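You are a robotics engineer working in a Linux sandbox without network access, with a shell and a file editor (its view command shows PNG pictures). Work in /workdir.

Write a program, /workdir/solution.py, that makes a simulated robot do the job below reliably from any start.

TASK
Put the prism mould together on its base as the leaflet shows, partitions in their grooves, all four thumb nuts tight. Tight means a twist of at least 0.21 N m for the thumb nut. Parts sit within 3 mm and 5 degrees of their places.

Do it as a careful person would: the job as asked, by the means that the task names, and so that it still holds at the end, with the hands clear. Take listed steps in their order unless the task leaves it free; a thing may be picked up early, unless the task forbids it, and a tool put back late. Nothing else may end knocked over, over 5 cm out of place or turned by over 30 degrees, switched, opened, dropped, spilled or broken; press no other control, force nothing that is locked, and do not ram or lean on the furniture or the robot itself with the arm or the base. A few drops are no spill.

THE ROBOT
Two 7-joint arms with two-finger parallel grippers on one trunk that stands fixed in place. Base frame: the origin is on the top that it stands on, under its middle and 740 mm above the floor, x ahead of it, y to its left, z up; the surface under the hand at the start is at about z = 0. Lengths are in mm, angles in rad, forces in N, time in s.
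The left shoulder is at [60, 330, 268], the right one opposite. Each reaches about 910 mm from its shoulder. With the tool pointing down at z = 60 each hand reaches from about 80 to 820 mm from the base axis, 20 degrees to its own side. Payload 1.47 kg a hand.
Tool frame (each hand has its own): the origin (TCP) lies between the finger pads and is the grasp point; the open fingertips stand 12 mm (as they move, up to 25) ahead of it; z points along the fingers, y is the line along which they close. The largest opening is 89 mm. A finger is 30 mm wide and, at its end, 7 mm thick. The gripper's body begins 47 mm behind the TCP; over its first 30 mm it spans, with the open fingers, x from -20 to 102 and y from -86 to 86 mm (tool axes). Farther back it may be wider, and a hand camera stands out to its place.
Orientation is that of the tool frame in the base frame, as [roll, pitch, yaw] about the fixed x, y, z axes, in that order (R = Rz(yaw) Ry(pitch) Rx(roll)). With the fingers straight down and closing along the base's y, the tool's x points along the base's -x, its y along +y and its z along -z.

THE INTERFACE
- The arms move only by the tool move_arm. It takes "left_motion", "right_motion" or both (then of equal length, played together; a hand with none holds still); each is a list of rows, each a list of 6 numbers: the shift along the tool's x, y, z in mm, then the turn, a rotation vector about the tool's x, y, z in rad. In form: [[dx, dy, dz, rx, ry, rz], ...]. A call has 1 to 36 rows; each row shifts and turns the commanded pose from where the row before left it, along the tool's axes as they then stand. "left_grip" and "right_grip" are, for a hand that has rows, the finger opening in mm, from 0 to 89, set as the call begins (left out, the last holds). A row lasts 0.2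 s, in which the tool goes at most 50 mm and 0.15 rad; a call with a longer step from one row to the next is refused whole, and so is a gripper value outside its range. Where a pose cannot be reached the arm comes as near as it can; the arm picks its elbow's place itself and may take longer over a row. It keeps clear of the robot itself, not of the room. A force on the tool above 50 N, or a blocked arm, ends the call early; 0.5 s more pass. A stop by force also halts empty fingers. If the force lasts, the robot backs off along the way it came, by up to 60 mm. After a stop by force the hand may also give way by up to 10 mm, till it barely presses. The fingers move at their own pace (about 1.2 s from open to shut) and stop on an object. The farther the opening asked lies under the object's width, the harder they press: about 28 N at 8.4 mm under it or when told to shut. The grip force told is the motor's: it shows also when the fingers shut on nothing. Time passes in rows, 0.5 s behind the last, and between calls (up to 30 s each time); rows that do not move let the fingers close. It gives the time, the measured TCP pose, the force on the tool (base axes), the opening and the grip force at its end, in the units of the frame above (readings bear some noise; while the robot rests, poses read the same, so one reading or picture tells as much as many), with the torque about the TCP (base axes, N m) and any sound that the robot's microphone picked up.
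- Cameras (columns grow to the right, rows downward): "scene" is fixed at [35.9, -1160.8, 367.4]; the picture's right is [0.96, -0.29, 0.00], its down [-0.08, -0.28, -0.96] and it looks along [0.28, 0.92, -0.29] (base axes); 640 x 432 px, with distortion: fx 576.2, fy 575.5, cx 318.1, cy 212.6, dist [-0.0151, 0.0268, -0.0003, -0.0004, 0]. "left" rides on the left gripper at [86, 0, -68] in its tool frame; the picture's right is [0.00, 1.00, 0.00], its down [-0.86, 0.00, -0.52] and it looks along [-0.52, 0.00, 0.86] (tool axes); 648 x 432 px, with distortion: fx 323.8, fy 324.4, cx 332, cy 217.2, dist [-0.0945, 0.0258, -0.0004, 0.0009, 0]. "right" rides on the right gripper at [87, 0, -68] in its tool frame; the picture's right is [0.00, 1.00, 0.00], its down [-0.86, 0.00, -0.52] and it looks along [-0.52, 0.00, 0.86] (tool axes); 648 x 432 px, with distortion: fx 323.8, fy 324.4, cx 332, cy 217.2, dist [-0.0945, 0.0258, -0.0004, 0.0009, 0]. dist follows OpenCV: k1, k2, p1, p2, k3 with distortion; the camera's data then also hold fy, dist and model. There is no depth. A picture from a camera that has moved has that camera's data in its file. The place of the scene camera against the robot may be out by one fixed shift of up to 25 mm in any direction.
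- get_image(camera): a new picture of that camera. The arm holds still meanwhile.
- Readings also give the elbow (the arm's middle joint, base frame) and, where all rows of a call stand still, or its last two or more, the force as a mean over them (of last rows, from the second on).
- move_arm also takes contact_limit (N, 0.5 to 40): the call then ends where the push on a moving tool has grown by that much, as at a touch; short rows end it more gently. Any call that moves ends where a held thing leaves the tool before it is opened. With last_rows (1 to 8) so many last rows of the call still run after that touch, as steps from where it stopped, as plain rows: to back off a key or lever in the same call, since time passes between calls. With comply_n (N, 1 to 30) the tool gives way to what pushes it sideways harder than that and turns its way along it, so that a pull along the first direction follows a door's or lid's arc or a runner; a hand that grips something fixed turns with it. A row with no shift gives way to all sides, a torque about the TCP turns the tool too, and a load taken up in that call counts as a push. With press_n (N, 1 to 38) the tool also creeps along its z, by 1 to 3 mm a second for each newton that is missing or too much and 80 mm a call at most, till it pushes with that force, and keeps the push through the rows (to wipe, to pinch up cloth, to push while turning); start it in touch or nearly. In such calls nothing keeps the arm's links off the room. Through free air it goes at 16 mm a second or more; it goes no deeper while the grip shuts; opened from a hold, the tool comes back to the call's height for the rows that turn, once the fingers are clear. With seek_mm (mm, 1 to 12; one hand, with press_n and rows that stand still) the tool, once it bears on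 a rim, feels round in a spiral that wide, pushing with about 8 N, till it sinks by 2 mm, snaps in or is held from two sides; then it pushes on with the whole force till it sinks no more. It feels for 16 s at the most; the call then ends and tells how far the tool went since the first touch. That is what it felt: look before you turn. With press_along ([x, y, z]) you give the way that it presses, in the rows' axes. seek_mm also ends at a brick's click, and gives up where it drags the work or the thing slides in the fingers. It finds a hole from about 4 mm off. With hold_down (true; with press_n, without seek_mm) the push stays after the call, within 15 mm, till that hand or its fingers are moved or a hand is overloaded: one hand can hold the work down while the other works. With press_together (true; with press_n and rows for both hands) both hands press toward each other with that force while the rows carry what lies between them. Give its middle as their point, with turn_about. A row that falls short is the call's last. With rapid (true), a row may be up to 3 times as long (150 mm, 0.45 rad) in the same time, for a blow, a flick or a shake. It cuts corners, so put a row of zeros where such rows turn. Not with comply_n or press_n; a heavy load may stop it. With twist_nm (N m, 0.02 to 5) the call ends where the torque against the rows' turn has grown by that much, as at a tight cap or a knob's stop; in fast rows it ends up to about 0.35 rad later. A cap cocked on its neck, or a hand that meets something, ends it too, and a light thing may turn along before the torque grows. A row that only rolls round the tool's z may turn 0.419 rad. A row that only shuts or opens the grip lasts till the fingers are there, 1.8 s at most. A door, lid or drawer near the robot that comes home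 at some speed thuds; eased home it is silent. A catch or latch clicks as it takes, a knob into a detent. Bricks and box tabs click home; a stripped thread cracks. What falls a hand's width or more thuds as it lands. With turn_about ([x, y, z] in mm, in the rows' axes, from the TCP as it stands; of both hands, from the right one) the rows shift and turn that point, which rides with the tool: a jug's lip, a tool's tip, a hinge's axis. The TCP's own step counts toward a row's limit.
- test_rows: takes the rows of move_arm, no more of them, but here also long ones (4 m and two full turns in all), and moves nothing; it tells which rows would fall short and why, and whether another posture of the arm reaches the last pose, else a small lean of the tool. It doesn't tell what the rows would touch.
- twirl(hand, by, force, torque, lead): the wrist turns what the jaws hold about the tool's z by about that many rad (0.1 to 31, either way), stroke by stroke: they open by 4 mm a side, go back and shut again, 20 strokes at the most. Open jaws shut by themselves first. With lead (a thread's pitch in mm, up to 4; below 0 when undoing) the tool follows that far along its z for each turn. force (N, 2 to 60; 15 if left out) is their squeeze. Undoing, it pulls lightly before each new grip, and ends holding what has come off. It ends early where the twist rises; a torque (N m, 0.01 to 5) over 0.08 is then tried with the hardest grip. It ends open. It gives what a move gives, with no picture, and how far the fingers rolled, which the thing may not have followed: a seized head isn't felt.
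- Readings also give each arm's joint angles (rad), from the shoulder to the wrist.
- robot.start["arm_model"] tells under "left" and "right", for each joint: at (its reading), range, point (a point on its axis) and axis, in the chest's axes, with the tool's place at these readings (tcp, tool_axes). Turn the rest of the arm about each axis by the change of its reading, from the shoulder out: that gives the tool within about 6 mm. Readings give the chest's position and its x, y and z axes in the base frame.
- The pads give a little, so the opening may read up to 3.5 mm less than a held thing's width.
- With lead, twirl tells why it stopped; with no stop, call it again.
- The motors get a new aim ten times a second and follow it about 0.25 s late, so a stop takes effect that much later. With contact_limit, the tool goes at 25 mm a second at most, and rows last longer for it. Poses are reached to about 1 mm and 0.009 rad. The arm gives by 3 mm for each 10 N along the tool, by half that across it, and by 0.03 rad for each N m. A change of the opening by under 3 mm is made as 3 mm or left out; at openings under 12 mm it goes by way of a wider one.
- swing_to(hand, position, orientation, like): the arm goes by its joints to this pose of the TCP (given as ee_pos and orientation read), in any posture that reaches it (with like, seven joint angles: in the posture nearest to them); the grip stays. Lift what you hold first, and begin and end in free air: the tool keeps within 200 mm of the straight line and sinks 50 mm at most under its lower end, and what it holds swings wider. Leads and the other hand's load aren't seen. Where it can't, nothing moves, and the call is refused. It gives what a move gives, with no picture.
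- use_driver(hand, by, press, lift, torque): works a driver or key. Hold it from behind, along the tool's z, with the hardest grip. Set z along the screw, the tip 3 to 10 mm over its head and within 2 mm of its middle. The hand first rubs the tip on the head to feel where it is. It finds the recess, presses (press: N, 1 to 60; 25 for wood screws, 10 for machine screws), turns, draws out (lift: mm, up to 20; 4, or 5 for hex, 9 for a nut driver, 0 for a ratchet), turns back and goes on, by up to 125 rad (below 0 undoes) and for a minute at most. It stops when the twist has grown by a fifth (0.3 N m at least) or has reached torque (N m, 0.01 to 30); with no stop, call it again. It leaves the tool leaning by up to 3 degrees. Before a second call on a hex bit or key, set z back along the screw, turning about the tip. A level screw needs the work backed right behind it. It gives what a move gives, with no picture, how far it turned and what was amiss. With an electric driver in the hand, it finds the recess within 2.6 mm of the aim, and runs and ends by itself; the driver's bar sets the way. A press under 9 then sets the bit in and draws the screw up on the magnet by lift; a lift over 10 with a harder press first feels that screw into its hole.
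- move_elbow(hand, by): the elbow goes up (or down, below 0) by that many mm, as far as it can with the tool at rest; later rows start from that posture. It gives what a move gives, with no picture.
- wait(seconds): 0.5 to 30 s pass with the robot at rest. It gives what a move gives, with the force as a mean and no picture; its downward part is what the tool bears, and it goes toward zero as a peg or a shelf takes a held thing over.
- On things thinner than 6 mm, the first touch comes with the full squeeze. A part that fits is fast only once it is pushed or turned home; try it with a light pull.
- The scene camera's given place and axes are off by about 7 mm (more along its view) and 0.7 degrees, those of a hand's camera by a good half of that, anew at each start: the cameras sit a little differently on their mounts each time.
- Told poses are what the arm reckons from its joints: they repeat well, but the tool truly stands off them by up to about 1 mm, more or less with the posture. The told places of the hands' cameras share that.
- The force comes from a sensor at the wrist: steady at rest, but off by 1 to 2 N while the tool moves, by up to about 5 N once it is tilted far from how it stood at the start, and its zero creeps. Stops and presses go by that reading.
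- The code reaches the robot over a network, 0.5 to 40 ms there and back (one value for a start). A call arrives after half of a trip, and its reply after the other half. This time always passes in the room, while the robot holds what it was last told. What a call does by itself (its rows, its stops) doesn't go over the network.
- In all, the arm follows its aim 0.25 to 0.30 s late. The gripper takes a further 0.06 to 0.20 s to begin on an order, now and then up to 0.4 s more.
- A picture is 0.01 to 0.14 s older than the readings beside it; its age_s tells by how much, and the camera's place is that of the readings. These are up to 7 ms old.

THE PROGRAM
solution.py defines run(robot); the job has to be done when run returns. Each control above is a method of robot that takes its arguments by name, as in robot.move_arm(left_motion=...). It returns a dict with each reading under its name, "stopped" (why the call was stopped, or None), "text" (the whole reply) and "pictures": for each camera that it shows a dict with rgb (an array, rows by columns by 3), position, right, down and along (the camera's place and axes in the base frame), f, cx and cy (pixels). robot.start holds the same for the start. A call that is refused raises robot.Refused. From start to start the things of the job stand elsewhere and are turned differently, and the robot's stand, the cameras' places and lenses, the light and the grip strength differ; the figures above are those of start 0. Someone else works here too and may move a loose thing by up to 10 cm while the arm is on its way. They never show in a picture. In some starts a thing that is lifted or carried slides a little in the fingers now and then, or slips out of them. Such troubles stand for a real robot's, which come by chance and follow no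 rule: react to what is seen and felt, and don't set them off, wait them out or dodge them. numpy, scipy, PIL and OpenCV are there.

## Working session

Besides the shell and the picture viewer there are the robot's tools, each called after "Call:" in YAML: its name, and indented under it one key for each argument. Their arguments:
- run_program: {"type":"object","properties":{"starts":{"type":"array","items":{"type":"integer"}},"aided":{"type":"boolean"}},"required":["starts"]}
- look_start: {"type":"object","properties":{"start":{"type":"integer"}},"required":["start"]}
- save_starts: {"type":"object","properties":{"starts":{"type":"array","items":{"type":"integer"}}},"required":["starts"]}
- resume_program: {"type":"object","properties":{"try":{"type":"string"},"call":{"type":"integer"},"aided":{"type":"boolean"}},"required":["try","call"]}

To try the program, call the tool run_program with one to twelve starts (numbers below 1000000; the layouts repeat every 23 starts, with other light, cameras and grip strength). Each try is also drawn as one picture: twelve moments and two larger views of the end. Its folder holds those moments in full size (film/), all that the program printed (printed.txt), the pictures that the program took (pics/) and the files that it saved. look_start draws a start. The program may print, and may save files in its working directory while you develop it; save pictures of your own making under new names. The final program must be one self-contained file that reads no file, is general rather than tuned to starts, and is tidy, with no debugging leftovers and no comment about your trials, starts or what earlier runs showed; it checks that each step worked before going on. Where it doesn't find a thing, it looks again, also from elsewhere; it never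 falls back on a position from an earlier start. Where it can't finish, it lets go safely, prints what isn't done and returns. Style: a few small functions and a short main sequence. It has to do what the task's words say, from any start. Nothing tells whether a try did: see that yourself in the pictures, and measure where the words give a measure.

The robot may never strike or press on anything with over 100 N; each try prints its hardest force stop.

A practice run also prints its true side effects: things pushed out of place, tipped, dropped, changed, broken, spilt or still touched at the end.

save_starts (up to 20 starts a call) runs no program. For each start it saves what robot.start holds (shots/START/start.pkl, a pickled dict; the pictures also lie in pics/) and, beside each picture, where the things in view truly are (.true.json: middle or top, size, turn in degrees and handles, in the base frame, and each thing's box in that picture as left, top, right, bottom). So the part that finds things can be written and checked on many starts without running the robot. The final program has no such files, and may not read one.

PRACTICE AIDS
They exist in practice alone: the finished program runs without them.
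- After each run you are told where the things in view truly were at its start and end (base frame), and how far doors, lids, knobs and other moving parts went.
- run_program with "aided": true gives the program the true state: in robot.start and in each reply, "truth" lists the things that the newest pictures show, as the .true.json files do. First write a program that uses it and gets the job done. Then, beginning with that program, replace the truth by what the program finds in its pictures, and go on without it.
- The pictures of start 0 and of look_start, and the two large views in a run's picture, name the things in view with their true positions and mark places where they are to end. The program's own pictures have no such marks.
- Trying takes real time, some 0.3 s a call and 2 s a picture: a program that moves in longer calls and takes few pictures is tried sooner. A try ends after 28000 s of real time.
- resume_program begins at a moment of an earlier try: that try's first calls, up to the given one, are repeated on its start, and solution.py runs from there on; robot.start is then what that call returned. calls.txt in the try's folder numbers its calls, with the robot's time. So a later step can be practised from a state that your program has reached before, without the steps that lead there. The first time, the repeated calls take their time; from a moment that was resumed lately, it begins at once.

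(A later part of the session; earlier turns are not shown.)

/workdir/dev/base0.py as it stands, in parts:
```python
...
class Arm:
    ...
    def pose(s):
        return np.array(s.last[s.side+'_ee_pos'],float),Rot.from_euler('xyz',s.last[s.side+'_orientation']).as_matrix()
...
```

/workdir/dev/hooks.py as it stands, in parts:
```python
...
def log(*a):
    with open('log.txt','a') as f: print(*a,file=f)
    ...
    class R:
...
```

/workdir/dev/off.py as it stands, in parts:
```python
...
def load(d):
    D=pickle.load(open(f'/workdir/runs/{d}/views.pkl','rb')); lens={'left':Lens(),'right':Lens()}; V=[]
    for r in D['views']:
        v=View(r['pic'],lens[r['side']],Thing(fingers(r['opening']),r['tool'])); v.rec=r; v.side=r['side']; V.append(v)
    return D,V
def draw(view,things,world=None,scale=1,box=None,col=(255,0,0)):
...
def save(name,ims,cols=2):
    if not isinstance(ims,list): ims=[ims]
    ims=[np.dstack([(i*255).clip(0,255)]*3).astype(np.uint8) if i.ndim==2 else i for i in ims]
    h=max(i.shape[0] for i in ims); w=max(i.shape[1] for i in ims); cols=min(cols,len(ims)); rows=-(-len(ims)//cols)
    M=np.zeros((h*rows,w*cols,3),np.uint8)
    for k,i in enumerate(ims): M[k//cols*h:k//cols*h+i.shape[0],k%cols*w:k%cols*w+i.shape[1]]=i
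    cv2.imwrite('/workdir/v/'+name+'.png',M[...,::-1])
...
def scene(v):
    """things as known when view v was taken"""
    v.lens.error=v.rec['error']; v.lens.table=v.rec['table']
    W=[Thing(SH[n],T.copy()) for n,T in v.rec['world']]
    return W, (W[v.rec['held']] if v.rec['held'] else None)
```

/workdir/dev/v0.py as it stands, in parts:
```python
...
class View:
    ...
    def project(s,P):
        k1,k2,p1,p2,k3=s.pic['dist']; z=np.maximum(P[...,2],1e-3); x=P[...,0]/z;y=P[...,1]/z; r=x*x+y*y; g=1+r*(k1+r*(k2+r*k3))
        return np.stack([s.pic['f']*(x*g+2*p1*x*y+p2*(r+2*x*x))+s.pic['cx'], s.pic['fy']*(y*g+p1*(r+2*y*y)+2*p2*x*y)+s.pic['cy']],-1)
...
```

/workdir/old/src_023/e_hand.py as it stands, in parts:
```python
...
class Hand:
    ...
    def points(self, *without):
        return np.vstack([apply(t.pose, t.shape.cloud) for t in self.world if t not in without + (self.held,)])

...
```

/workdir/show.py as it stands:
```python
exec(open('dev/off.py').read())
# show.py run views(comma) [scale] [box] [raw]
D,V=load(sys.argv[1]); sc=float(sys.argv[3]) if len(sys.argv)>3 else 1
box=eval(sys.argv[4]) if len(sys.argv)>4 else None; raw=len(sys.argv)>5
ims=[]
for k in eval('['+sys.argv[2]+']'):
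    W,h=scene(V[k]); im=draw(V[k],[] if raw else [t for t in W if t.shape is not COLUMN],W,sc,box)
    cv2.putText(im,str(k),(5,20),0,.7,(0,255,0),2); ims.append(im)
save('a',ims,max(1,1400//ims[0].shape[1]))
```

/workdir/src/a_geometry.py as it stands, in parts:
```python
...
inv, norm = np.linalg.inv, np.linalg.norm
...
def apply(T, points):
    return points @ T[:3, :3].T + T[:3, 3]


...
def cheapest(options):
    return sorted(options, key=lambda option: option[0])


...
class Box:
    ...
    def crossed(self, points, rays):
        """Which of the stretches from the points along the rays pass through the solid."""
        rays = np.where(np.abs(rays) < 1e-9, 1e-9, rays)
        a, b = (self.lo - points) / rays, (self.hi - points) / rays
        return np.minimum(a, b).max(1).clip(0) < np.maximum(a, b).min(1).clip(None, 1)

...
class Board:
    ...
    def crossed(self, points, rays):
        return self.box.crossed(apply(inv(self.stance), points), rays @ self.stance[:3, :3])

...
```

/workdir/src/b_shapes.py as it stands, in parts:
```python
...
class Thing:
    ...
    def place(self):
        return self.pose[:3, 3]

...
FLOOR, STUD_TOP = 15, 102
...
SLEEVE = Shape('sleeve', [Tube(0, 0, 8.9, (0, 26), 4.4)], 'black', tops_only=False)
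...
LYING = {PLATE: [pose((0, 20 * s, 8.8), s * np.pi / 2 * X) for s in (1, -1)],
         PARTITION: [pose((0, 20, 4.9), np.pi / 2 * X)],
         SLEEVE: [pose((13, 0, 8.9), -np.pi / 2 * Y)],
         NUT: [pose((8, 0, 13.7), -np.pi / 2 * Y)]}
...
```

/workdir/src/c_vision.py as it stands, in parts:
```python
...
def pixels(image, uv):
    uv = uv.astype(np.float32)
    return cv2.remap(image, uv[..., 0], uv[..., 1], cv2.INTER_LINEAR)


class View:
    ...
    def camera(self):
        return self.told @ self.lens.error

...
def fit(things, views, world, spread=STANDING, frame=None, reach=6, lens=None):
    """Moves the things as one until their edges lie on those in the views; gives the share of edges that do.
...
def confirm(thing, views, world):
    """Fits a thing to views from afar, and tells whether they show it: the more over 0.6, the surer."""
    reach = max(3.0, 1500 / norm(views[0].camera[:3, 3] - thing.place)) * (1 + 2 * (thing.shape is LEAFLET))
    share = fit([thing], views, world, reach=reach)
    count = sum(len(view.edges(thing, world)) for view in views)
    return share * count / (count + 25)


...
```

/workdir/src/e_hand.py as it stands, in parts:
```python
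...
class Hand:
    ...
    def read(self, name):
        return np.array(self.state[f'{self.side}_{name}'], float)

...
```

```bash
cd /workdir && python3 show.py 037_start210 0,1,6,7,8,9,10,11,12,13 0.7 None raw; grep -v swing runs/037_start210/log.txt | head -20
```

```text
[v9 c504] far done
[v13 c516] close done
[v13 c519] trip thumb nut [ 174. -535.   -1.] [ 300. -370.  112.] lean -0.20 cost 15.37
[v14 c521] hover 0.78 D[ 0.66 -0.18 -0.07] r[ 0.   0.1 -0. ]
[v14 c524] gripped 27.50 27.5 [-1.1 -0.3  0.7] D[ 0.8  -0.38 -0.17] r[-2.5 -4.1 -3.6]
[v15 c526] held 0.80 D[-0.56 -0.36 -0.06] r[-2.5 -4.1 -3.6] -0.28 27.50
```

View /workdir/v/a.png

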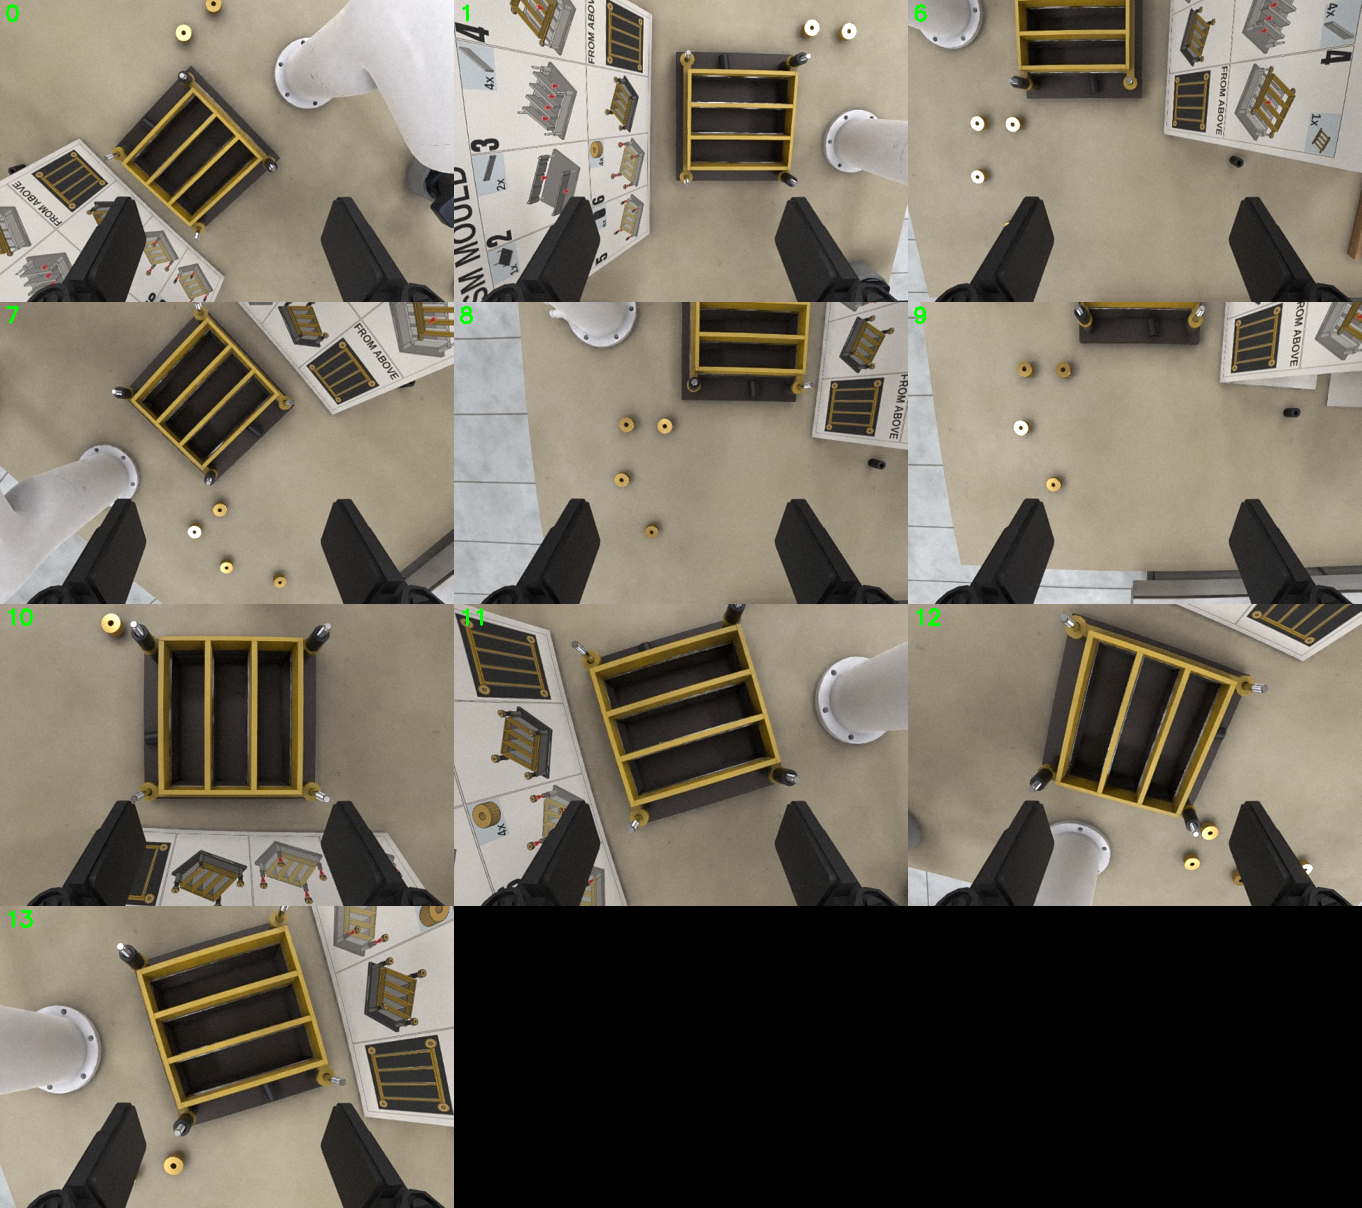

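```bash
cd /workdir && cat > t30.py <<'E'
exec(open('dev/off.py').read())
D,V=load('037_start210'); ims=[]
for k in (0,1,6,7,8,9,10,13):
    W,h=scene(V[k]); uv=V[k].project(np.array([332,-468,23.])).round().astype(int)
    x,y=np.clip(uv-40,0,1000); im=draw(V[k],[],W,4,(x,y,x+80,y+80)); ims.append((im.astype(float)*1.8).clip(0,255).astype(np.uint8))
save('a',ims,4)
E
python3 t30.py
```

```text
(no output)
```

View /workdir/v/a.png

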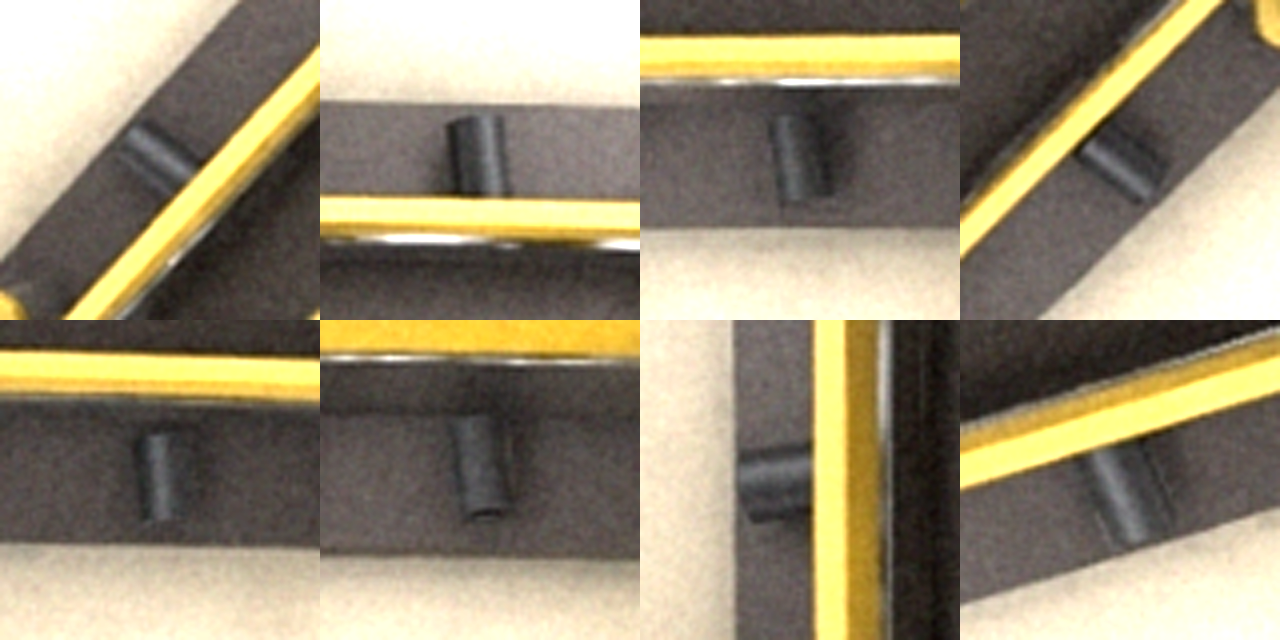

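```bash
cd /workdir && cat > t31.py <<'E'
exec(open('dev/off.py').read())
D,V=load('037_start210')
for v in V[:14]: W,h=scene(v)
W,h=scene(V[0]); print([(t.shape.name[:3],t.place.round()) for t in W])
base=W[3]; print(base.pose)
known=[t for t in W if not (t.shape is SLEEVE and t.place[2]<30)]
for yaw in np.arange(0,3.1,0.26):
  for off in ((0,0),(3,3)):
    t=Thing(SLEEVE,pose((332+off[0],-468+off[1],15+base.place[2]),yaw*Z)@LYING[SLEEVE][0])
    s=confirm(t,V[6:10]+V[:6],known); c=apply(t.pose,13*Z)
    print('%.2f'%yaw,off,'%.2f'%s,c,t.pose[:3,2],[round(fit([Thing(SLEEVE,t.pose)],[v],known,(1,1,.1,.002,.002,.002),reach=2),2) for v in V[:14]])
E
python3 t31.py
```

```text
[('col', array([ 60., 330.,   0.])), ('col', array([  60., -330.,    0.])), ('col', array([0., 0., 0.])), ('bas', array([ 310., -370.,   -0.])), ('lea', array([ 465., -343.,    0.])), ('hop', array([ 311., -369.,   55.])), ('end', array([ 397., -370.,   15.])), ('end', array([ 224., -369.,   15.])), ('par', array([ 310., -444.,   15.])), ('par', array([ 310., -394.,   15.])), ('par', array([ 311., -294.,   14.])), ('sle', array([ 224., -274.,   61.])), ('sle', array([ 224., -466.,   61.])), ('sle', array([ 600., -605.,   -1.])), ('thu', array([  89., -639.,   -2.])), ('thu', array([ 174., -535.,   -1.])), ('thu', array([ 103., -533.,   -1.])), ('thu', array([ 144., -749.,   -1.])), ('par', array([ 310., -345.,   14.]))]
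[[  -0.     -1.      0.    310.07]
 [   1.     -0.      0.   -369.65]
 [  -0.      0.      1.     -0.49]
 [   0.      0.      0.      1.  ]]
0.00 (0, 0) 0.14 [ 332.14 -465.57   23.41] [-0.99  0.17  0.  ] [np.float32(0.17), np.float32(0.37), np.float32(0.1), np.float32(0.1), 0.0, 0.0, np.float32(0.14), np.float32(0.31), np.float32(0.15), np.float32(0.09), np.float32(0.13), np.float32(0.15), np.float32(0.37), np.float32(0.15)]
0.00 (3, 3) 0.23 [ 339.07 -462.1    23.32] [-1.   -0.03 -0.  ] [np.float32(0.36), np.float32(0.19), np.float32(0.04), np.float32(0.25), 0.0, 0.0, np.float32(0.24), np.float32(0.6), np.float32(0.25), np.float32(0.47), np.float32(0.28), 0.0, 0.0, np.float32(0.44)]
0.26 (0, 0) 0.25 [ 338.29 -464.48   23.4 ] [-0.96 -0.27 -0.  ] [np.float32(0.44), np.float32(0.33), np.float32(0.09), np.float32(0.21), 0.0, 0.0, np.float32(0.19), np.float32(0.31), np.float32(0.26), np.float32(0.39), np.float32(0.25), 0.0, np.float32(0.27), np.float32(0.45)]
0.26 (3, 3) 0.23 [ 339.19 -461.4    23.27] [-0.98 -0.2  -0.  ] [np.float32(0.42), np.float32(0.22), np.float32(0.04), np.float32(0.16), 0.0, 0.0, np.float32(0.23), np.float32(0.46), np.float32(0.32), np.float32(0.48), np.float32(0.44), 0.0, 0.0, np.float32(0.63)]
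0.52 (0, 0) 0.17 [ 335.33 -464.33   23.37] [-0.86 -0.5  -0.  ] [np.float32(0.26), np.float32(0.27), np.float32(0.08), np.float32(0.15), 0.0, 0.0, np.float32(0.22), np.float32(0.13), np.float32(0.16), np.float32(0.27), np.float32(0.28), np.float32(0.29), np.float32(0.16), np.float32(0.12)]
0.52 (3, 3) 0.28 [ 337.17 -458.31   23.38] [-0.92 -0.4  -0.  ] [np.float32(0.37), np.float32(0.38), np.float32(0.02), np.float32(0.25), 0.0, 0.0, np.float32(0.22), np.float32(0.39), np.float32(0.37), np.float32(0.32), np.float32(0.3), 0.0, 0.0, np.float32(0.36)]
0.78 (0, 0) 0.17 [ 334.   -464.83   23.41] [-0.71 -0.7   0.  ] [np.float32(0.27), np.float32(0.26), np.float32(0.13), np.float32(0.12), 0.0, 0.0, np.float32(0.19), np.float32(0.21), np.float32(0.21), np.float32(0.12), np.float32(0.27), np.float32(0.3), np.float32(0.23), np.float32(0.14)]
0.78 (3, 3) 0.19 [ 335.99 -461.65   23.4 ] [-0.69 -0.73  0.  ] [np.float32(0.17), np.float32(0.38), np.float32(0.1), np.float32(0.18), 0.0, 0.0, np.float32(0.09), np.float32(0.29), np.float32(0.26), np.float32(0.19), np.float32(0.35), 0.0, np.float32(0.32), np.float32(0.05)]
1.04 (0, 0) 0.20 [ 332.58 -464.72   23.41] [-0.54 -0.84 -0.  ] [np.float32(0.27), np.float32(0.27), np.float32(0.2), np.float32(0.17), 0.0, 0.0, np.float32(0.16), np.float32(0.24), np.float32(0.23), np.float32(0.13), np.float32(0.18), np.float32(0.26), np.float32(0.23), np.float32(0.09)]
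1.04 (3, 3) 0.27 [ 337.78 -464.55   23.37] [-0.43 -0.9  -0.  ] [np.float32(0.26), np.float32(0.56), np.float32(0.27), np.float32(0.23), 0.0, 0.0, np.float32(0.26), np.float32(0.4), np.float32(0.25), np.float32(0.28), np.float32(0.41), np.float32(0.54), np.float32(0.63), np.float32(0.34)]
1.30 (0, 0) 0.38 [ 334.83 -466.17   23.32] [-0.11 -0.99 -0.  ] [np.float32(0.31), np.float32(0.66), np.float32(0.35), np.float32(0.33), 0.0, 0.0, np.float32(0.4), np.float32(0.68), np.float32(0.29), np.float32(0.3), np.float32(0.46), np.float32(0.62), np.float32(0.74), np.float32(0.36)]
1.30 (3, 3) 0.36 [ 336.9  -466.06   23.34] [ 0.01 -1.   -0.  ] [np.float32(0.41), np.float32(0.49), np.float32(0.26), np.float32(0.36), 0.0, 0.0, np.float32(0.44), np.float32(0.62), np.float32(0.39), np.float32(0.3), np.float32(0.38), np.float32(0.56), np.float32(0.61), np.float32(0.33)]
1.56 (0, 0) 0.47 [ 332.46 -466.57   23.3 ] [ 0.1 -1.  -0. ] [np.float32(0.45), np.float32(0.91), np.float32(0.4), np.float32(0.47), 0.0, 0.0, np.float32(0.53), np.float32(0.79), np.float32(0.49), np.float32(0.4), np.float32(0.89), np.float32(1.0), np.float32(0.91), np.float32(0.34)]
1.56 (3, 3) 0.41 [ 336.62 -466.     23.45] [ 0.1  -0.99 -0.  ] [np.float32(0.49), np.float32(0.6), np.float32(0.22), np.float32(0.45), 0.0, 0.0, np.float32(0.48), np.float32(0.69), np.float32(0.39), np.float32(0.44), np.float32(0.53), np.float32(0.56), np.float32(0.6), np.float32(0.44)]
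1.82 (0, 0) 0.49 [ 332.3  -466.73   23.34] [ 0.15 -0.99 -0.  ] [np.float32(0.45), np.float32(0.88), np.float32(0.4), np.float32(0.47), 0.0, 0.0, np.float32(0.56), np.float32(0.74), np.float32(0.52), np.float32(0.5), np.float32(0.87), np.float32(0.95), np.float32(0.92), np.float32(0.34)]
1.82 (3, 3) 0.41 [ 336.33 -465.96   23.49] [ 0.17 -0.99 -0.  ] [np.float32(0.49), np.float32(0.6), np.float32(0.26), np.float32(0.45), 0.0, 0.0, np.float32(0.48), np.float32(0.72), np.float32(0.4), np.float32(0.43), np.float32(0.52), np.float32(0.52), np.float32(0.55), np.float32(0.45)]
2.08 (0, 0) 0.38 [ 334.01 -466.37   23.39] [ 0.36 -0.93 -0.  ] [np.float32(0.46), np.float32(0.64), np.float32(0.35), np.float32(0.41), 0.0, 0.0, np.float32(0.41), np.float32(0.38), np.float32(0.33), np.float32(0.3), np.float32(0.57), np.float32(0.52), np.float32(0.43), np.float32(0.35)]
2.08 (3, 3) 0.36 [ 335.69 -465.84   23.45] [ 0.28 -0.96 -0.  ] [np.float32(0.37), np.float32(0.51), np.float32(0.27), np.float32(0.4), 0.0, 0.0, np.float32(0.41), np.float32(0.47), np.float32(0.33), np.float32(0.28), np.float32(0.4), np.float32(0.52), np.float32(0.43), np.float32(0.31)]
2.34 (0, 0) 0.23 [ 332.84 -467.05   23.45] [ 0.6 -0.8  0. ] [np.float32(0.17), np.float32(0.22), np.float32(0.25), np.float32(0.24), 0.0, 0.0, np.float32(0.28), np.float32(0.33), np.float32(0.25), np.float32(0.26), np.float32(0.46), np.float32(0.55), np.float32(0.58), np.float32(0.17)]
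2.34 (3, 3) 0.26 [ 336.99 -464.82   23.38] [ 0.65 -0.76 -0.  ] [np.float32(0.27), np.float32(0.23), np.float32(0.16), np.float32(0.15), 0.0, 0.0, np.float32(0.38), np.float32(0.56), np.float32(0.34), np.float32(0.21), np.float32(0.36), np.float32(0.31), np.float32(0.23), np.float32(0.19)]
2.60 (0, 0) 0.22 [ 332.83 -466.65   23.37] [ 0.86 -0.5  -0.  ] [np.float32(0.07), np.float32(0.46), np.float32(0.19), np.float32(0.28), 0.0, 0.0, np.float32(0.25), np.float32(0.3), np.float32(0.18), np.float32(0.2), np.float32(0.38), np.float32(0.5), np.float32(0.33), np.float32(0.12)]
2.60 (3, 3) 0.21 [ 334.66 -463.78   23.41] [ 0.87 -0.49 -0.  ] [np.float32(0.13), np.float32(0.4), np.float32(0.23), np.float32(0.25), 0.0, 0.0, np.float32(0.25), np.float32(0.33), np.float32(0.17), np.float32(0.13), np.float32(0.29), np.float32(0.12), np.float32(0.3), np.float32(0.1)]
2.86 (0, 0) 0.21 [ 333.15 -465.35   23.39] [ 0.95 -0.32 -0.  ] [np.float32(0.19), np.float32(0.49), np.float32(0.18), np.float32(0.17), 0.0, 0.0, np.float32(0.18), np.float32(0.33), np.float32(0.17), np.float32(0.2), np.float32(0.15), np.float32(0.18), np.float32(0.27), np.float32(0.12)]
2.86 (3, 3) 0.22 [ 338.41 -463.13   23.38] [ 0.98 -0.2   0.  ] [np.float32(0.38), np.float32(0.16), np.float32(0.06), np.float32(0.21), 0.0, 0.0, np.float32(0.24), np.float32(0.38), np.float32(0.17), np.float32(0.22), np.float32(0.21), 0.0, np.float32(0.19), np.float32(0.18)]
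```

```bash
cd /workdir && cat > t32.py <<'E'
exec(open('dev/off.py').read())
D,V=load('037_start210')
for v in V[:14]: W,h=scene(v)
W,h=scene(V[0]); base=W[3]
def shows(self, points, world):
    uv = self.project(points)
    shown = ((uv > 5) & (uv < np.array(self.image.shape[1::-1]) - 6)).all(1)
    for thing in [self.fingers] + world:
        p = apply(inv(thing.pose), points[shown])
        rays = apply(inv(thing.pose), self.camera[:3, 3]) - p
        shown[shown] = ~thing.shape.crossed(p + 0.4 * rays / norm(rays, axis=1)[:, None], rays)
    return shown
def oddmap(views):
    grid = apply(base.pose, np.mgrid[-114:115:2, -102:103:2, FLOOR:FLOOR + 1][..., 0].T)
    odd=[]; ims=[]
    for view in views:
        shown = shows(view, grid.reshape(-1,3), W).reshape(grid.shape[:2])
        hidden = cv2.dilate(np.uint8(~shown), np.ones((5,5)))
        colour = np.ma.array(np.log(pixels(view.image + 8, view.project(grid))), mask=np.dstack([hidden]*3))
        d=colour - np.ma.median(colour, 0)
        odd.append(np.ma.minimum(np.abs(d).mean(2) + 3*np.abs(d[...,2]-d[...,0]),0.6))
        ims.append(cv2.resize(odd[-1].filled(0.6).astype(np.float32)/0.6,None,fx=2,fy=2))
    odd=np.ma.array(odd); m=odd.sum(0).filled(0)/(odd.count(0)+1)
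    g=cv2.GaussianBlur(m,(0,0),3); print(g.max(),np.median(g),grid[np.unravel_index(g.argmax(),g.shape)])
    return ims+[cv2.resize(m/0.4,None,fx=2,fy=2),cv2.resize(g/0.4,None,fx=2,fy=2)]
save('a',oddmap(V[:6])+oddmap(V[6:10])+oddmap(V[10:14]),6)
E
python3 t32.py
```

```text
0.36989937413887314 0.04767339915201484 [ 334.1  -471.64   14.54]
0.37921455812860677 0.028615570271232908 [ 336.1  -467.64   14.54]
0.3363860739210488 0.03497667144698793 [ 336.11 -483.64   14.55]/workdir/t32.py:19: RuntimeWarning: divide by zero encountered in log
  colour = np.ma.array(np.log(pixels(view.image + 8, view.project(grid))), mask=np.dstack([hidden]*3))
```

View /workdir/v/a.png

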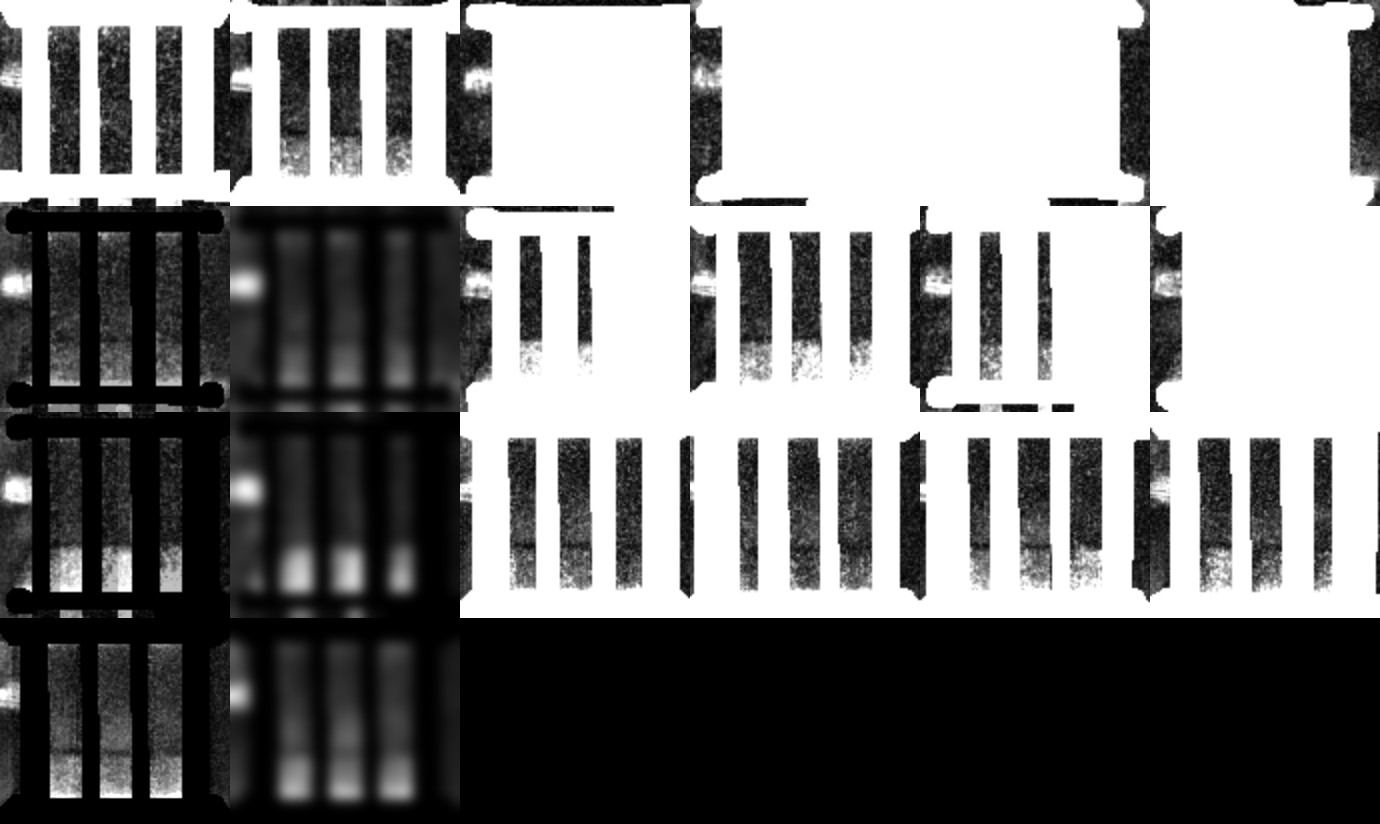

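```bash
cd /workdir && cat > t33.py <<'E'
exec(open('dev/off.py').read())
D,V=load('037_start210')
for v in V[:14]: W,h=scene(v)
W,h=scene(V[0]); base=W[3]
def on_base(shape, base):
    stances = [pose()] + [pose(turn=yaw * Z) @ LYING[shape][0] for yaw in np.arange(0, 3, np.pi / 4)]
    for lane, x, y in itertools.product((-100, -50, 0, 50, 100), (-6, 6), range(-72, 73, 9)):
        yield from (base.pose @ pose((lane + x, y, FLOOR)) @ stance for stance in stances)
views=[V[k] for k in eval(sys.argv[1])]; t0=time.time(); R=[]
for T in on_base(SLEEVE,base):
    t=Thing(SLEEVE,T); s=confirm(t,views,W); R.append((-s,apply(t.pose,13*Z),t.pose[:3,2]))
print(len(R),time.time()-t0)
for r in cheapest(R)[:14]: print('%.2f'%r[0],r[1],r[2])
E
export OMP_NUM_THREADS=1; python3 t33.py 0,1,7,8 & python3 t33.py 10,11,12,13 > /tmp/o2; wait; cat /tmp/o2
```

```text
850 32.38403272628784
-0.55 [ 332.35 -467.5    23.46] [ 0.15 -0.99  0.  ]
-0.55 [ 335.55 -284.85   23.31] [ 1.  0. -0.]
-0.55 [ 306.74 -284.85   23.34] [ 1.    0.01 -0.  ]
-0.54 [ 329.85 -284.79   23.31] [ 1. -0. -0.]
-0.49 [ 321.21 -284.82   23.33] [ 1.  0. -0.]
-0.49 [ 301.56 -284.8    23.37] [ 1. -0. -0.]
-0.48 [ 289.22 -284.76   23.37] [ 1. -0. -0.]
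-0.47 [ 280.9  -284.85   23.41] [ 1.  0. -0.]
-0.46 [ 272.61 -284.82   23.4 ] [ 1. -0. -0.]
-0.45 [ 336.99 -466.     23.46] [ 0.07 -1.    0.  ]
-0.44 [ 347.24 -284.82   23.3 ] [ 1. -0. -0.]
-0.43 [ 256.42 -284.85   23.43] [ 1.  0. -0.]
-0.42 [ 355.42 -284.76   23.29] [ 1. -0. -0.]
-0.42 [ 245.5  -284.82   23.43] [ 1. -0. -0.]
850 36.324814796447754
-0.54 [ 332.47 -467.01   23.43] [ 0.06 -1.    0.  ]
-0.46 [ 341.63 -473.95   23.37] [ 1.    0.07 -0.  ]
-0.44 [ 345.69 -474.09   23.35] [ 1.    0.06 -0.  ]
-0.42 [ 319.08 -474.46   23.41] [ 1.    0.02 -0.  ]
-0.39 [ 340.38 -461.27   23.45] [ 1.    0.02 -0.  ]
-0.38 [ 336.74 -467.75   23.46] [ 0.05 -1.    0.  ]
-0.37 [ 344.85 -461.26   23.42] [ 1.  0. -0.]
-0.36 [ 314.6  -474.35   23.46] [ 1.    0.03 -0.  ]
-0.35 [ 328.73 -474.36   23.37] [ 1.    0.01 -0.  ]
-0.34 [ 336.72 -469.13   23.42] [ 0.04 -1.    0.  ]
-0.32 [ 315.06 -469.19   23.45] [ 0.06 -1.    0.  ]
-0.32 [ 318.83 -467.8    23.46] [ 0.04 -1.    0.  ]
-0.32 [ 318.95 -469.22   23.47] [ 0.04 -1.    0.  ]
-0.31 [ 337.02 -471.63   27.51] [0. 0. 1.]
```

```bash
cd /workdir && python3 - <<'E'
s=open('t32.py').read()
s=s.replace("np.ma.minimum(np.abs(d).mean(2) + 3*np.abs(d[...,2]-d[...,0]),0.6)","np.ma.clip(2.5*(d[...,2]-d[...,0]),-.6,0.6)")
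open('t32.py','w').write(s)
E
python3 t32.py
```

```text
0.14502119319304407 -0.00022718006397610897 [ 332.1  -467.64   14.54]
0.16430249560019397 3.835715252130919e-06 [ 330.1  -465.64   14.54]
0.1348159318672622 8.007639731464403e-07 [ 332.11 -483.64   14.55]/workdir/t32.py:19: RuntimeWarning: divide by zero encountered in log
  colour = np.ma.array(np.log(pixels(view.image + 8, view.project(grid))), mask=np.dstack([hidden]*3))
```

View /workdir/v/a.png

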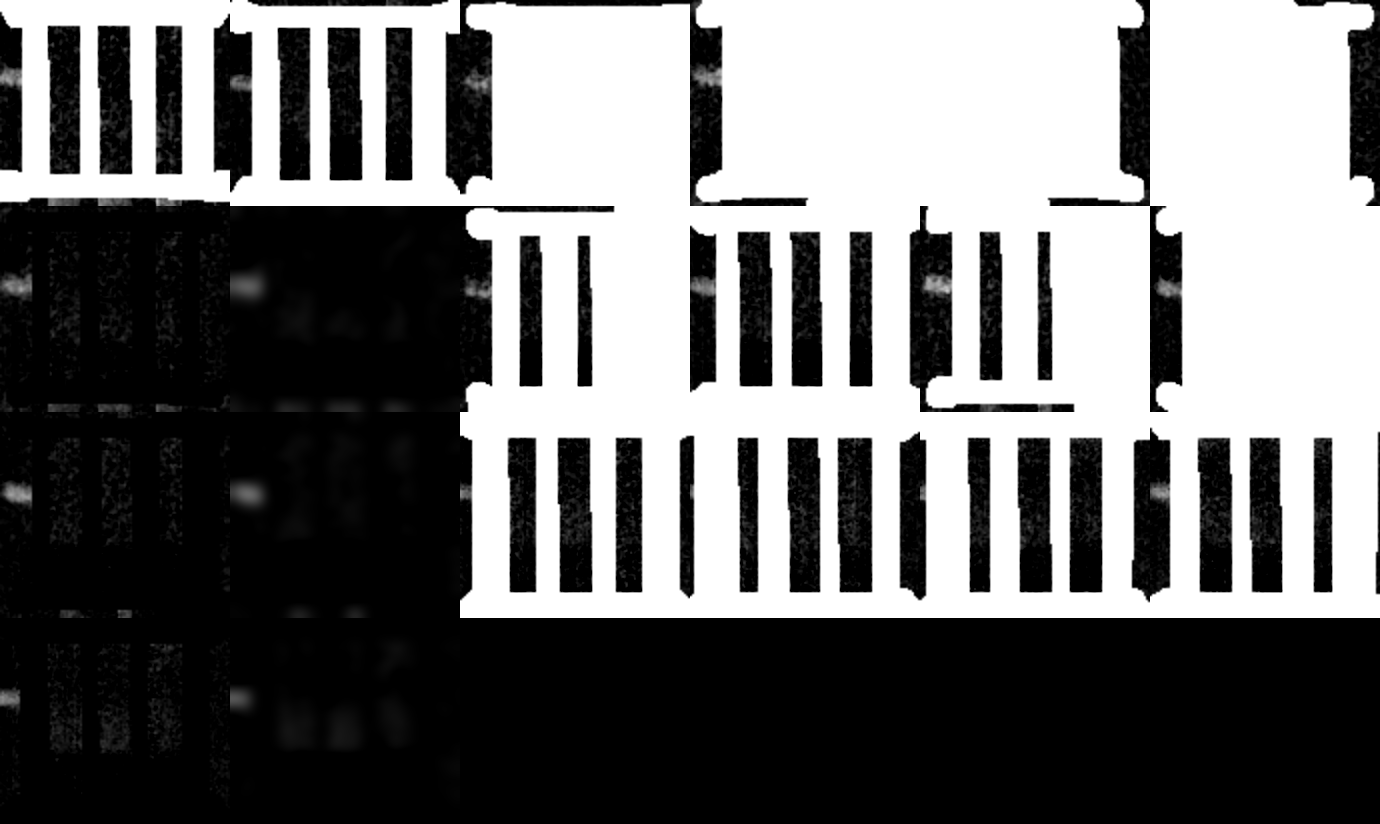

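```bash
cd /workdir && cat dev/ed.py; grep -h " level " runs/03[3-6]_start*/log.txt | awk '{for(i=1;i<=NF;i++) if($i ~ /\]$/ && $(i+1) ~ /^-?[0-9]+\.[0-9][0-9]$/ && $(i+2) ~ /^\[/) {print int($(i+1)/2)*2; break}}' | sort -n | uniq -c; grep -h " trip " runs/03[3-6]_start*/log.txt | grep -E "sleeve|nut" | awk '{print $4,$(NF-2)}' | sort | uniq -c; grep -A14 "trip sleeve.*lean -0.45" runs/036_start210/log.txt | grep -v swing | cut -c1-170 | head -40
```

```text
def sub(p,*pairs):
    p='/workdir/'+p; s=open(p).read()
    for a,b in pairs:
        assert s.count(a)==1,(p,a,s.count(a))
        s=s.replace(a,b)
    open(p,'w').write(s)
def cut(p,a,b,new):
    p='/workdir/'+p; s=open(p).read(); i=s.index(a); j=s.index(b,i) if b else len(s)
    open(p,'w').write(s[:i]+new+s[j:])
     56 0
     39 2
     19 4
      2 6
      2 10
      1 12
      1 16
      2 18
     23 sleeve -0.25
      1 sleeve -0.94
     60 sleeve 0.00
     16 sleeve 0.25
      2 sleeve 0.43
     25 thumb -0.20
      1 thumb -0.39
      1 thumb -0.56
      4 thumb -0.88
      1 thumb -0.94
     57 thumb 0.00
     16 thumb 0.20
      4 thumb 0.39
      8 thumb 0.88
```

```bash
cd /workdir && grep " level " runs/03[0-6]_start*/log.txt | awk '{for(i=1;i<=NF;i++) if($i ~ /\]$/ && $(i+1) ~ /^-?[0-9]+\.[0-9][0-9]$/ && $(i+2) ~ /^\[/) {if($(i+1)>6) print; break}}' | cut -c1-170; grep -A12 -E "trip (sleeve|thumb).*lean 0.(43|39)" runs/03[3-6]*/log.txt | grep -E "trip|held|level|felt|slide" | cut -c1-150 | head -50
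```

```text
runs/030_start0/log.txt:[v42 c165] level 2.50 False D[-0.16 -0.41  3.14] r[6.9 5.1 7.1] 10.70 [ 2.9  8.3 -4.5] [ 0.29 -0.21 -0.33]
runs/030_start0/log.txt:[v42 c167] level 2.50 False D[ 0.63 -0.29  1.18] r[7.4 0.1 9. ] 12.10 [ 2.   8.6 -3.1] [ 0.13 -0.16 -0.33]
runs/030_start0/log.txt:[v42 c169] level 2.50 False D[ 0.85 -0.49 -0.11] r[4.9 0.1 7.1] 8.20 [ 3.8  9.3 -7. ] [ 0.18 -0.18 -0.41]
runs/030_start0/log.txt:[v42 c172] level 5.50 False D[ 0.42 -0.3   2.37] r[ 6.9 -1.9  7.1] 12.30 [ 1.9  8.8 -2.9] [ 0.14 -0.13 -0.37]
runs/030_start0/log.txt:[v42 c174] level 5.50 False D[ 0.77 -0.39  1.01] r[ 4.7 -2.9  8.1] 12.70 [ 1.8  8.6 -2.5] [ 0.09 -0.15 -0.38]
runs/030_start0/log.txt:[v42 c176] level 5.50 False D[ 1.11 -0.49  0.07] r[ 4.7 -2.9  8.1] 8.30 [ 3.7  9.7 -6.9] [ 0.07 -0.21 -0.39]
runs/030_start0/log.txt:[v42 c178] level 5.50 False D[ 0.94 -0.49 -0.08] r[4.7 2.1 8.1] 8.20 [ 3.6  9.3 -7. ] [ 0.21 -0.21 -0.4 ]
runs/032_start106/log.txt:[v112 c682] level 5.50 False D[-0.13  0.76  0.65] r[-0.6 -0.9  2.8] 6.40 [-1.  -4.1  5.5] [ 0.04  0.   -0.05]
runs/032_start106/log.txt:[v117 c813] level 5.50 False D[-0.85  1.31  1.  ] r[-3.8 -3.4  3.2] 7.80 [ 2.4 -3.3  6.7] [-0.02 -0.08 -0.04]
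runs/036_start210/log.txt:[v101 c496] level 2.50 False D[ 0.53 -0.27  2.93] r[-1.7  5.1  0.8] 7.50 [-3.4  0.3  8.9] [ 0.17 -0.07 -0.08]
runs/036_start210/log.txt:[v101 c498] level 2.50 False D[-0.09  0.79  3.02] r[-4.9  3.1  0.8] 11.70 [-2.   1.2 13.1] [ 0.25 -0.07 -0.11]
runs/036_start210/log.txt:[v101 c500] level 2.50 False D[-1.1   1.03  3.63] r[-2.6  4.1 -1. ] 18.50 [-3.5  0.6 19.9] [ 0.24  0.12 -0.07]
runs/036_start210/log.txt:[v101 c514] level 8.50 False D[-3.78  1.84  6.02] r[-3.8  0.1 -1. ] 10.40 [-3.4  0.5 11.8] [ 0.2   0.   -0.07]
runs/036_start210/log.txt:[v101 c517] level 11.50 False D[-9.05  3.33  6.54] r[-11.9  -9.9   0.8] 18.40 [ 1.1 -2.8 19.8] [ 0.2  -0.04 -0.08]
runs/036_start210/log.txt:[v101 c519] level 11.50 False D[-11.02   3.12   6.13] r[-10.8 -11.9  -1. ] 16.20 [ 1.7 -5.  17.6] [ 0.16 -0.08 -0.08]
runs/036_start210/log.txt:[v101 c521] level 11.50 False D[-12.11   3.     5.79] r[-12.8 -16.9  -1. ] 13.00 [ 4.  -6.2 14.4] [ 0.09 -0.12 -0.07]
runs/035_start201/log.txt:[v79 c813] trip thumb nut [  83. -419.   -1.] [ 395. -273.   92.] lean 0.39 cost 26.35
runs/035_start201/log.txt-[v81 c820] held 0.75 D[-0.64  0.13 -0.08] r[ 4.3 -4.2 -0.1] -0.01 27.60
runs/035_start201/log.txt-[v82 c824] slide [np.float32(0.77), np.float32(0.22), np.float32(0.17), np.float32(0.15), np.float32(0.23)] D[-0.    0.12  0
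runs/035_start201/log.txt-[v82 c831] felt [-0.32  0.46  0.31] [ 1.4 -0.1  0.3] [-0.02  0.05 -0.05]
runs/035_start220/log.txt:[v101 c627] trip sleeve [ 305. -148.   -2.] [647.  43.  59.] lean 0.43 cost 27.98
runs/035_start220/log.txt-[v103 c634] held 0.41 D[-1.1  -0.99 -0.15] r[ 3.3  0.6 -0. ] -1.11 17.20
runs/035_start220/log.txt-[v104 c638] slide [np.float32(0.35), np.float32(0.15), np.float32(-0.02), np.float32(-0.02), np.float32(-0.05)] D[-0.01  0.0
runs/035_start220/log.txt-[v104 c643] level 2.50 False D[1.49 0.66 1.61] r[ 0.   6.8 -0.1] 3.40 [ 1.8 -0.7  4.8] [ 0.02  0.15 -0.01]
runs/035_start220/log.txt-[v104 c645] level 2.50 False D[1.96 0.95 0.37] r[-2.   8.8 -0.1] 4.90 [ 1.8 -1.6  6.3] [-0.02  0.13 -0.02]
runs/035_start220/log.txt-[v104 c649] level 8.50 False D[0.86 0.72 0.03] r[ 0.   6.8 -0.1] 1.40 [ 2.7 -2.4  2.8] [-0.05  0.17 -0.04]
runs/035_start220/log.txt-[v104 c652] level 11.50 False D[1.48 0.97 0.84] r[0.4 6.8 0.8] 1.30 [ 2.8 -2.1  2.7] [-0.02  0.18 -0.04]
runs/035_start220/log.txt-[v104 c655] felt [ 1.25 -1.34 12.4 ] [ 3.5 -2.9  1.1] [ 0.03  0.2  -0.04]
runs/035_start220/log.txt-[v104 c657] felt [ 1.65 -1.24  4.9 ] [ 3.2 -2.7  1.7] [-0.03  0.21  0.  ]
runs/035_start220/log.txt:[v130 c1118] trip thumb nut [188. 285.  -1.] [646.  44.  93.] lean 0.39 cost 30.02
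runs/035_start220/log.txt-[v132 c1125] held 0.93 D[-0.57 -0.02 -0.03] r[-3.9  2.9 -0.9] 0.10 27.90
runs/035_start220/log.txt-[v133 c1129] slide [np.float32(0.93), np.float32(0.41), np.float32(0.26), np.float32(0.32), np.float32(0.41)] D[ 0.01  0.05 
runs/035_start220/log.txt-[v133 c1134] level 2.50 False D[ 1.78 -0.58  1.25] r[-2.7  1.7  0.9] 2.50 [3.1 0.7 1.8] [-0.34  0.36 -0.04]
runs/035_start220/log.txt-[v133 c1136] level 2.50 False D[ 1.11 -0.81  0.99] r[-0.7  3.7  0.9] 5.50 [ 2.8 -0.2  4.8] [-0.37  0.35 -0.04]
runs/035_start220/log.txt-[v133 c1139] level 5.50 False D[ 1.48 -0.98  1.49] r[-0.7  1.7  0.9] 1.40 [ 3.7 -0.2  0.7] [-0.32  0.32 -0.02]
runs/035_start220/log.txt-[v133 c1142] felt [ 0.94 -1.78  0.65] [ 5.1 -0.9 -0.5] [-0.28  0.38 -0.03]
runs/036_start210/log.txt:[v98 c479] trip sleeve [ 600. -605.   -1.] [ 396. -466.   60.] lean 0.43 cost 27.19
runs/036_start210/log.txt-[v100 c486] held 0.63 D[-1.02  0.42 -0.16] r[-0.8  1.7 -6.1] 0.41 16.80
runs/036_start210/log.txt-[v101 c489] slide [np.float32(0.6), np.float32(0.26), np.float32(0.13), np.float32(0.16), np.float32(0.09)] D[-0.01 -0.02 -0
runs/036_start210/log.txt-[v101 c496] level 2.50 False D[ 0.53 -0.27  2.93] r[-1.7  5.1  0.8] 7.50 [-3.4  0.3  8.9] [ 0.17 -0.07 -0.08]
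runs/036_start210/log.txt-[v101 c498] level 2.50 False D[-0.09  0.79  3.02] r[-4.9  3.1  0.8] 11.70 [-2.   1.2 13.1] [ 0.25 -0.07 -0.11]
runs/036_start210/log.txt-[v101 c500] level 2.50 False D[-1.1   1.03  3.63] r[-2.6  4.1 -1. ] 18.50 [-3.5  0.6 19.9] [ 0.24  0.12 -0.07]
runs/036_start210/log.txt-[v101 c503] level 5.50 True D[-5.09  1.67  3.61] r[-5.8 -6.9 -1. ] 0.20 [-1.  -0.9  1.6] [ 0.02 -0.19 -0.07]
runs/036_start210/log.txt-[v101 c505] level 5.50 False D[-5.49  2.28  3.58] r[-5.8 -6.9 -1. ] 1.40 [-0.6 -1.2  2.8] [ 0.07 -0.14 -0.07]
runs/036_start210/log.txt-[v101 c507] level 5.50 False D[-5.09  1.63  3.3 ] r[-5.8 -2.9 -1. ] 3.30 [-1.4 -0.3  4.7] [ 0.1  -0.13 -0.08]
runs/036_start221/log.txt:[v103 c894] trip thumb nut [ 107. -416.   -1.] [ 395. -174.   93.] lean 0.39 cost 26.71
runs/036_start266/log.txt:[v99 c910] trip thumb nut [189. 285.  -2.] [626.   4.  92.] lean 0.39 cost 29.65
runs/036_start266/log.txt-[v101 c917] held 0.85 D[-0.56  0.23 -0.04] r[ 3.1 -0.1 -0.7] 0.13 28.10
runs/036_start266/log.txt-[v102 c921] slide [np.float32(0.88), np.float32(0.2), np.float32(0.16), np.float32(0.12), np.float32(0.07)] D[ 0.01 -0.1   0
runs/036_start266/log.txt-[v102 c929] level 2.50 False D[0.7  0.45 1.57] r[-2.7  6.3 -0.1] 3.10 [0.  1.5 2.2] [-0.01  0.07 -0.01]
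runs/036_start266/log.txt-[v102 c933] felt [-0.1   0.59  1.01] [0.6 0.8 0. ] [0.   0.09 0.02]
```

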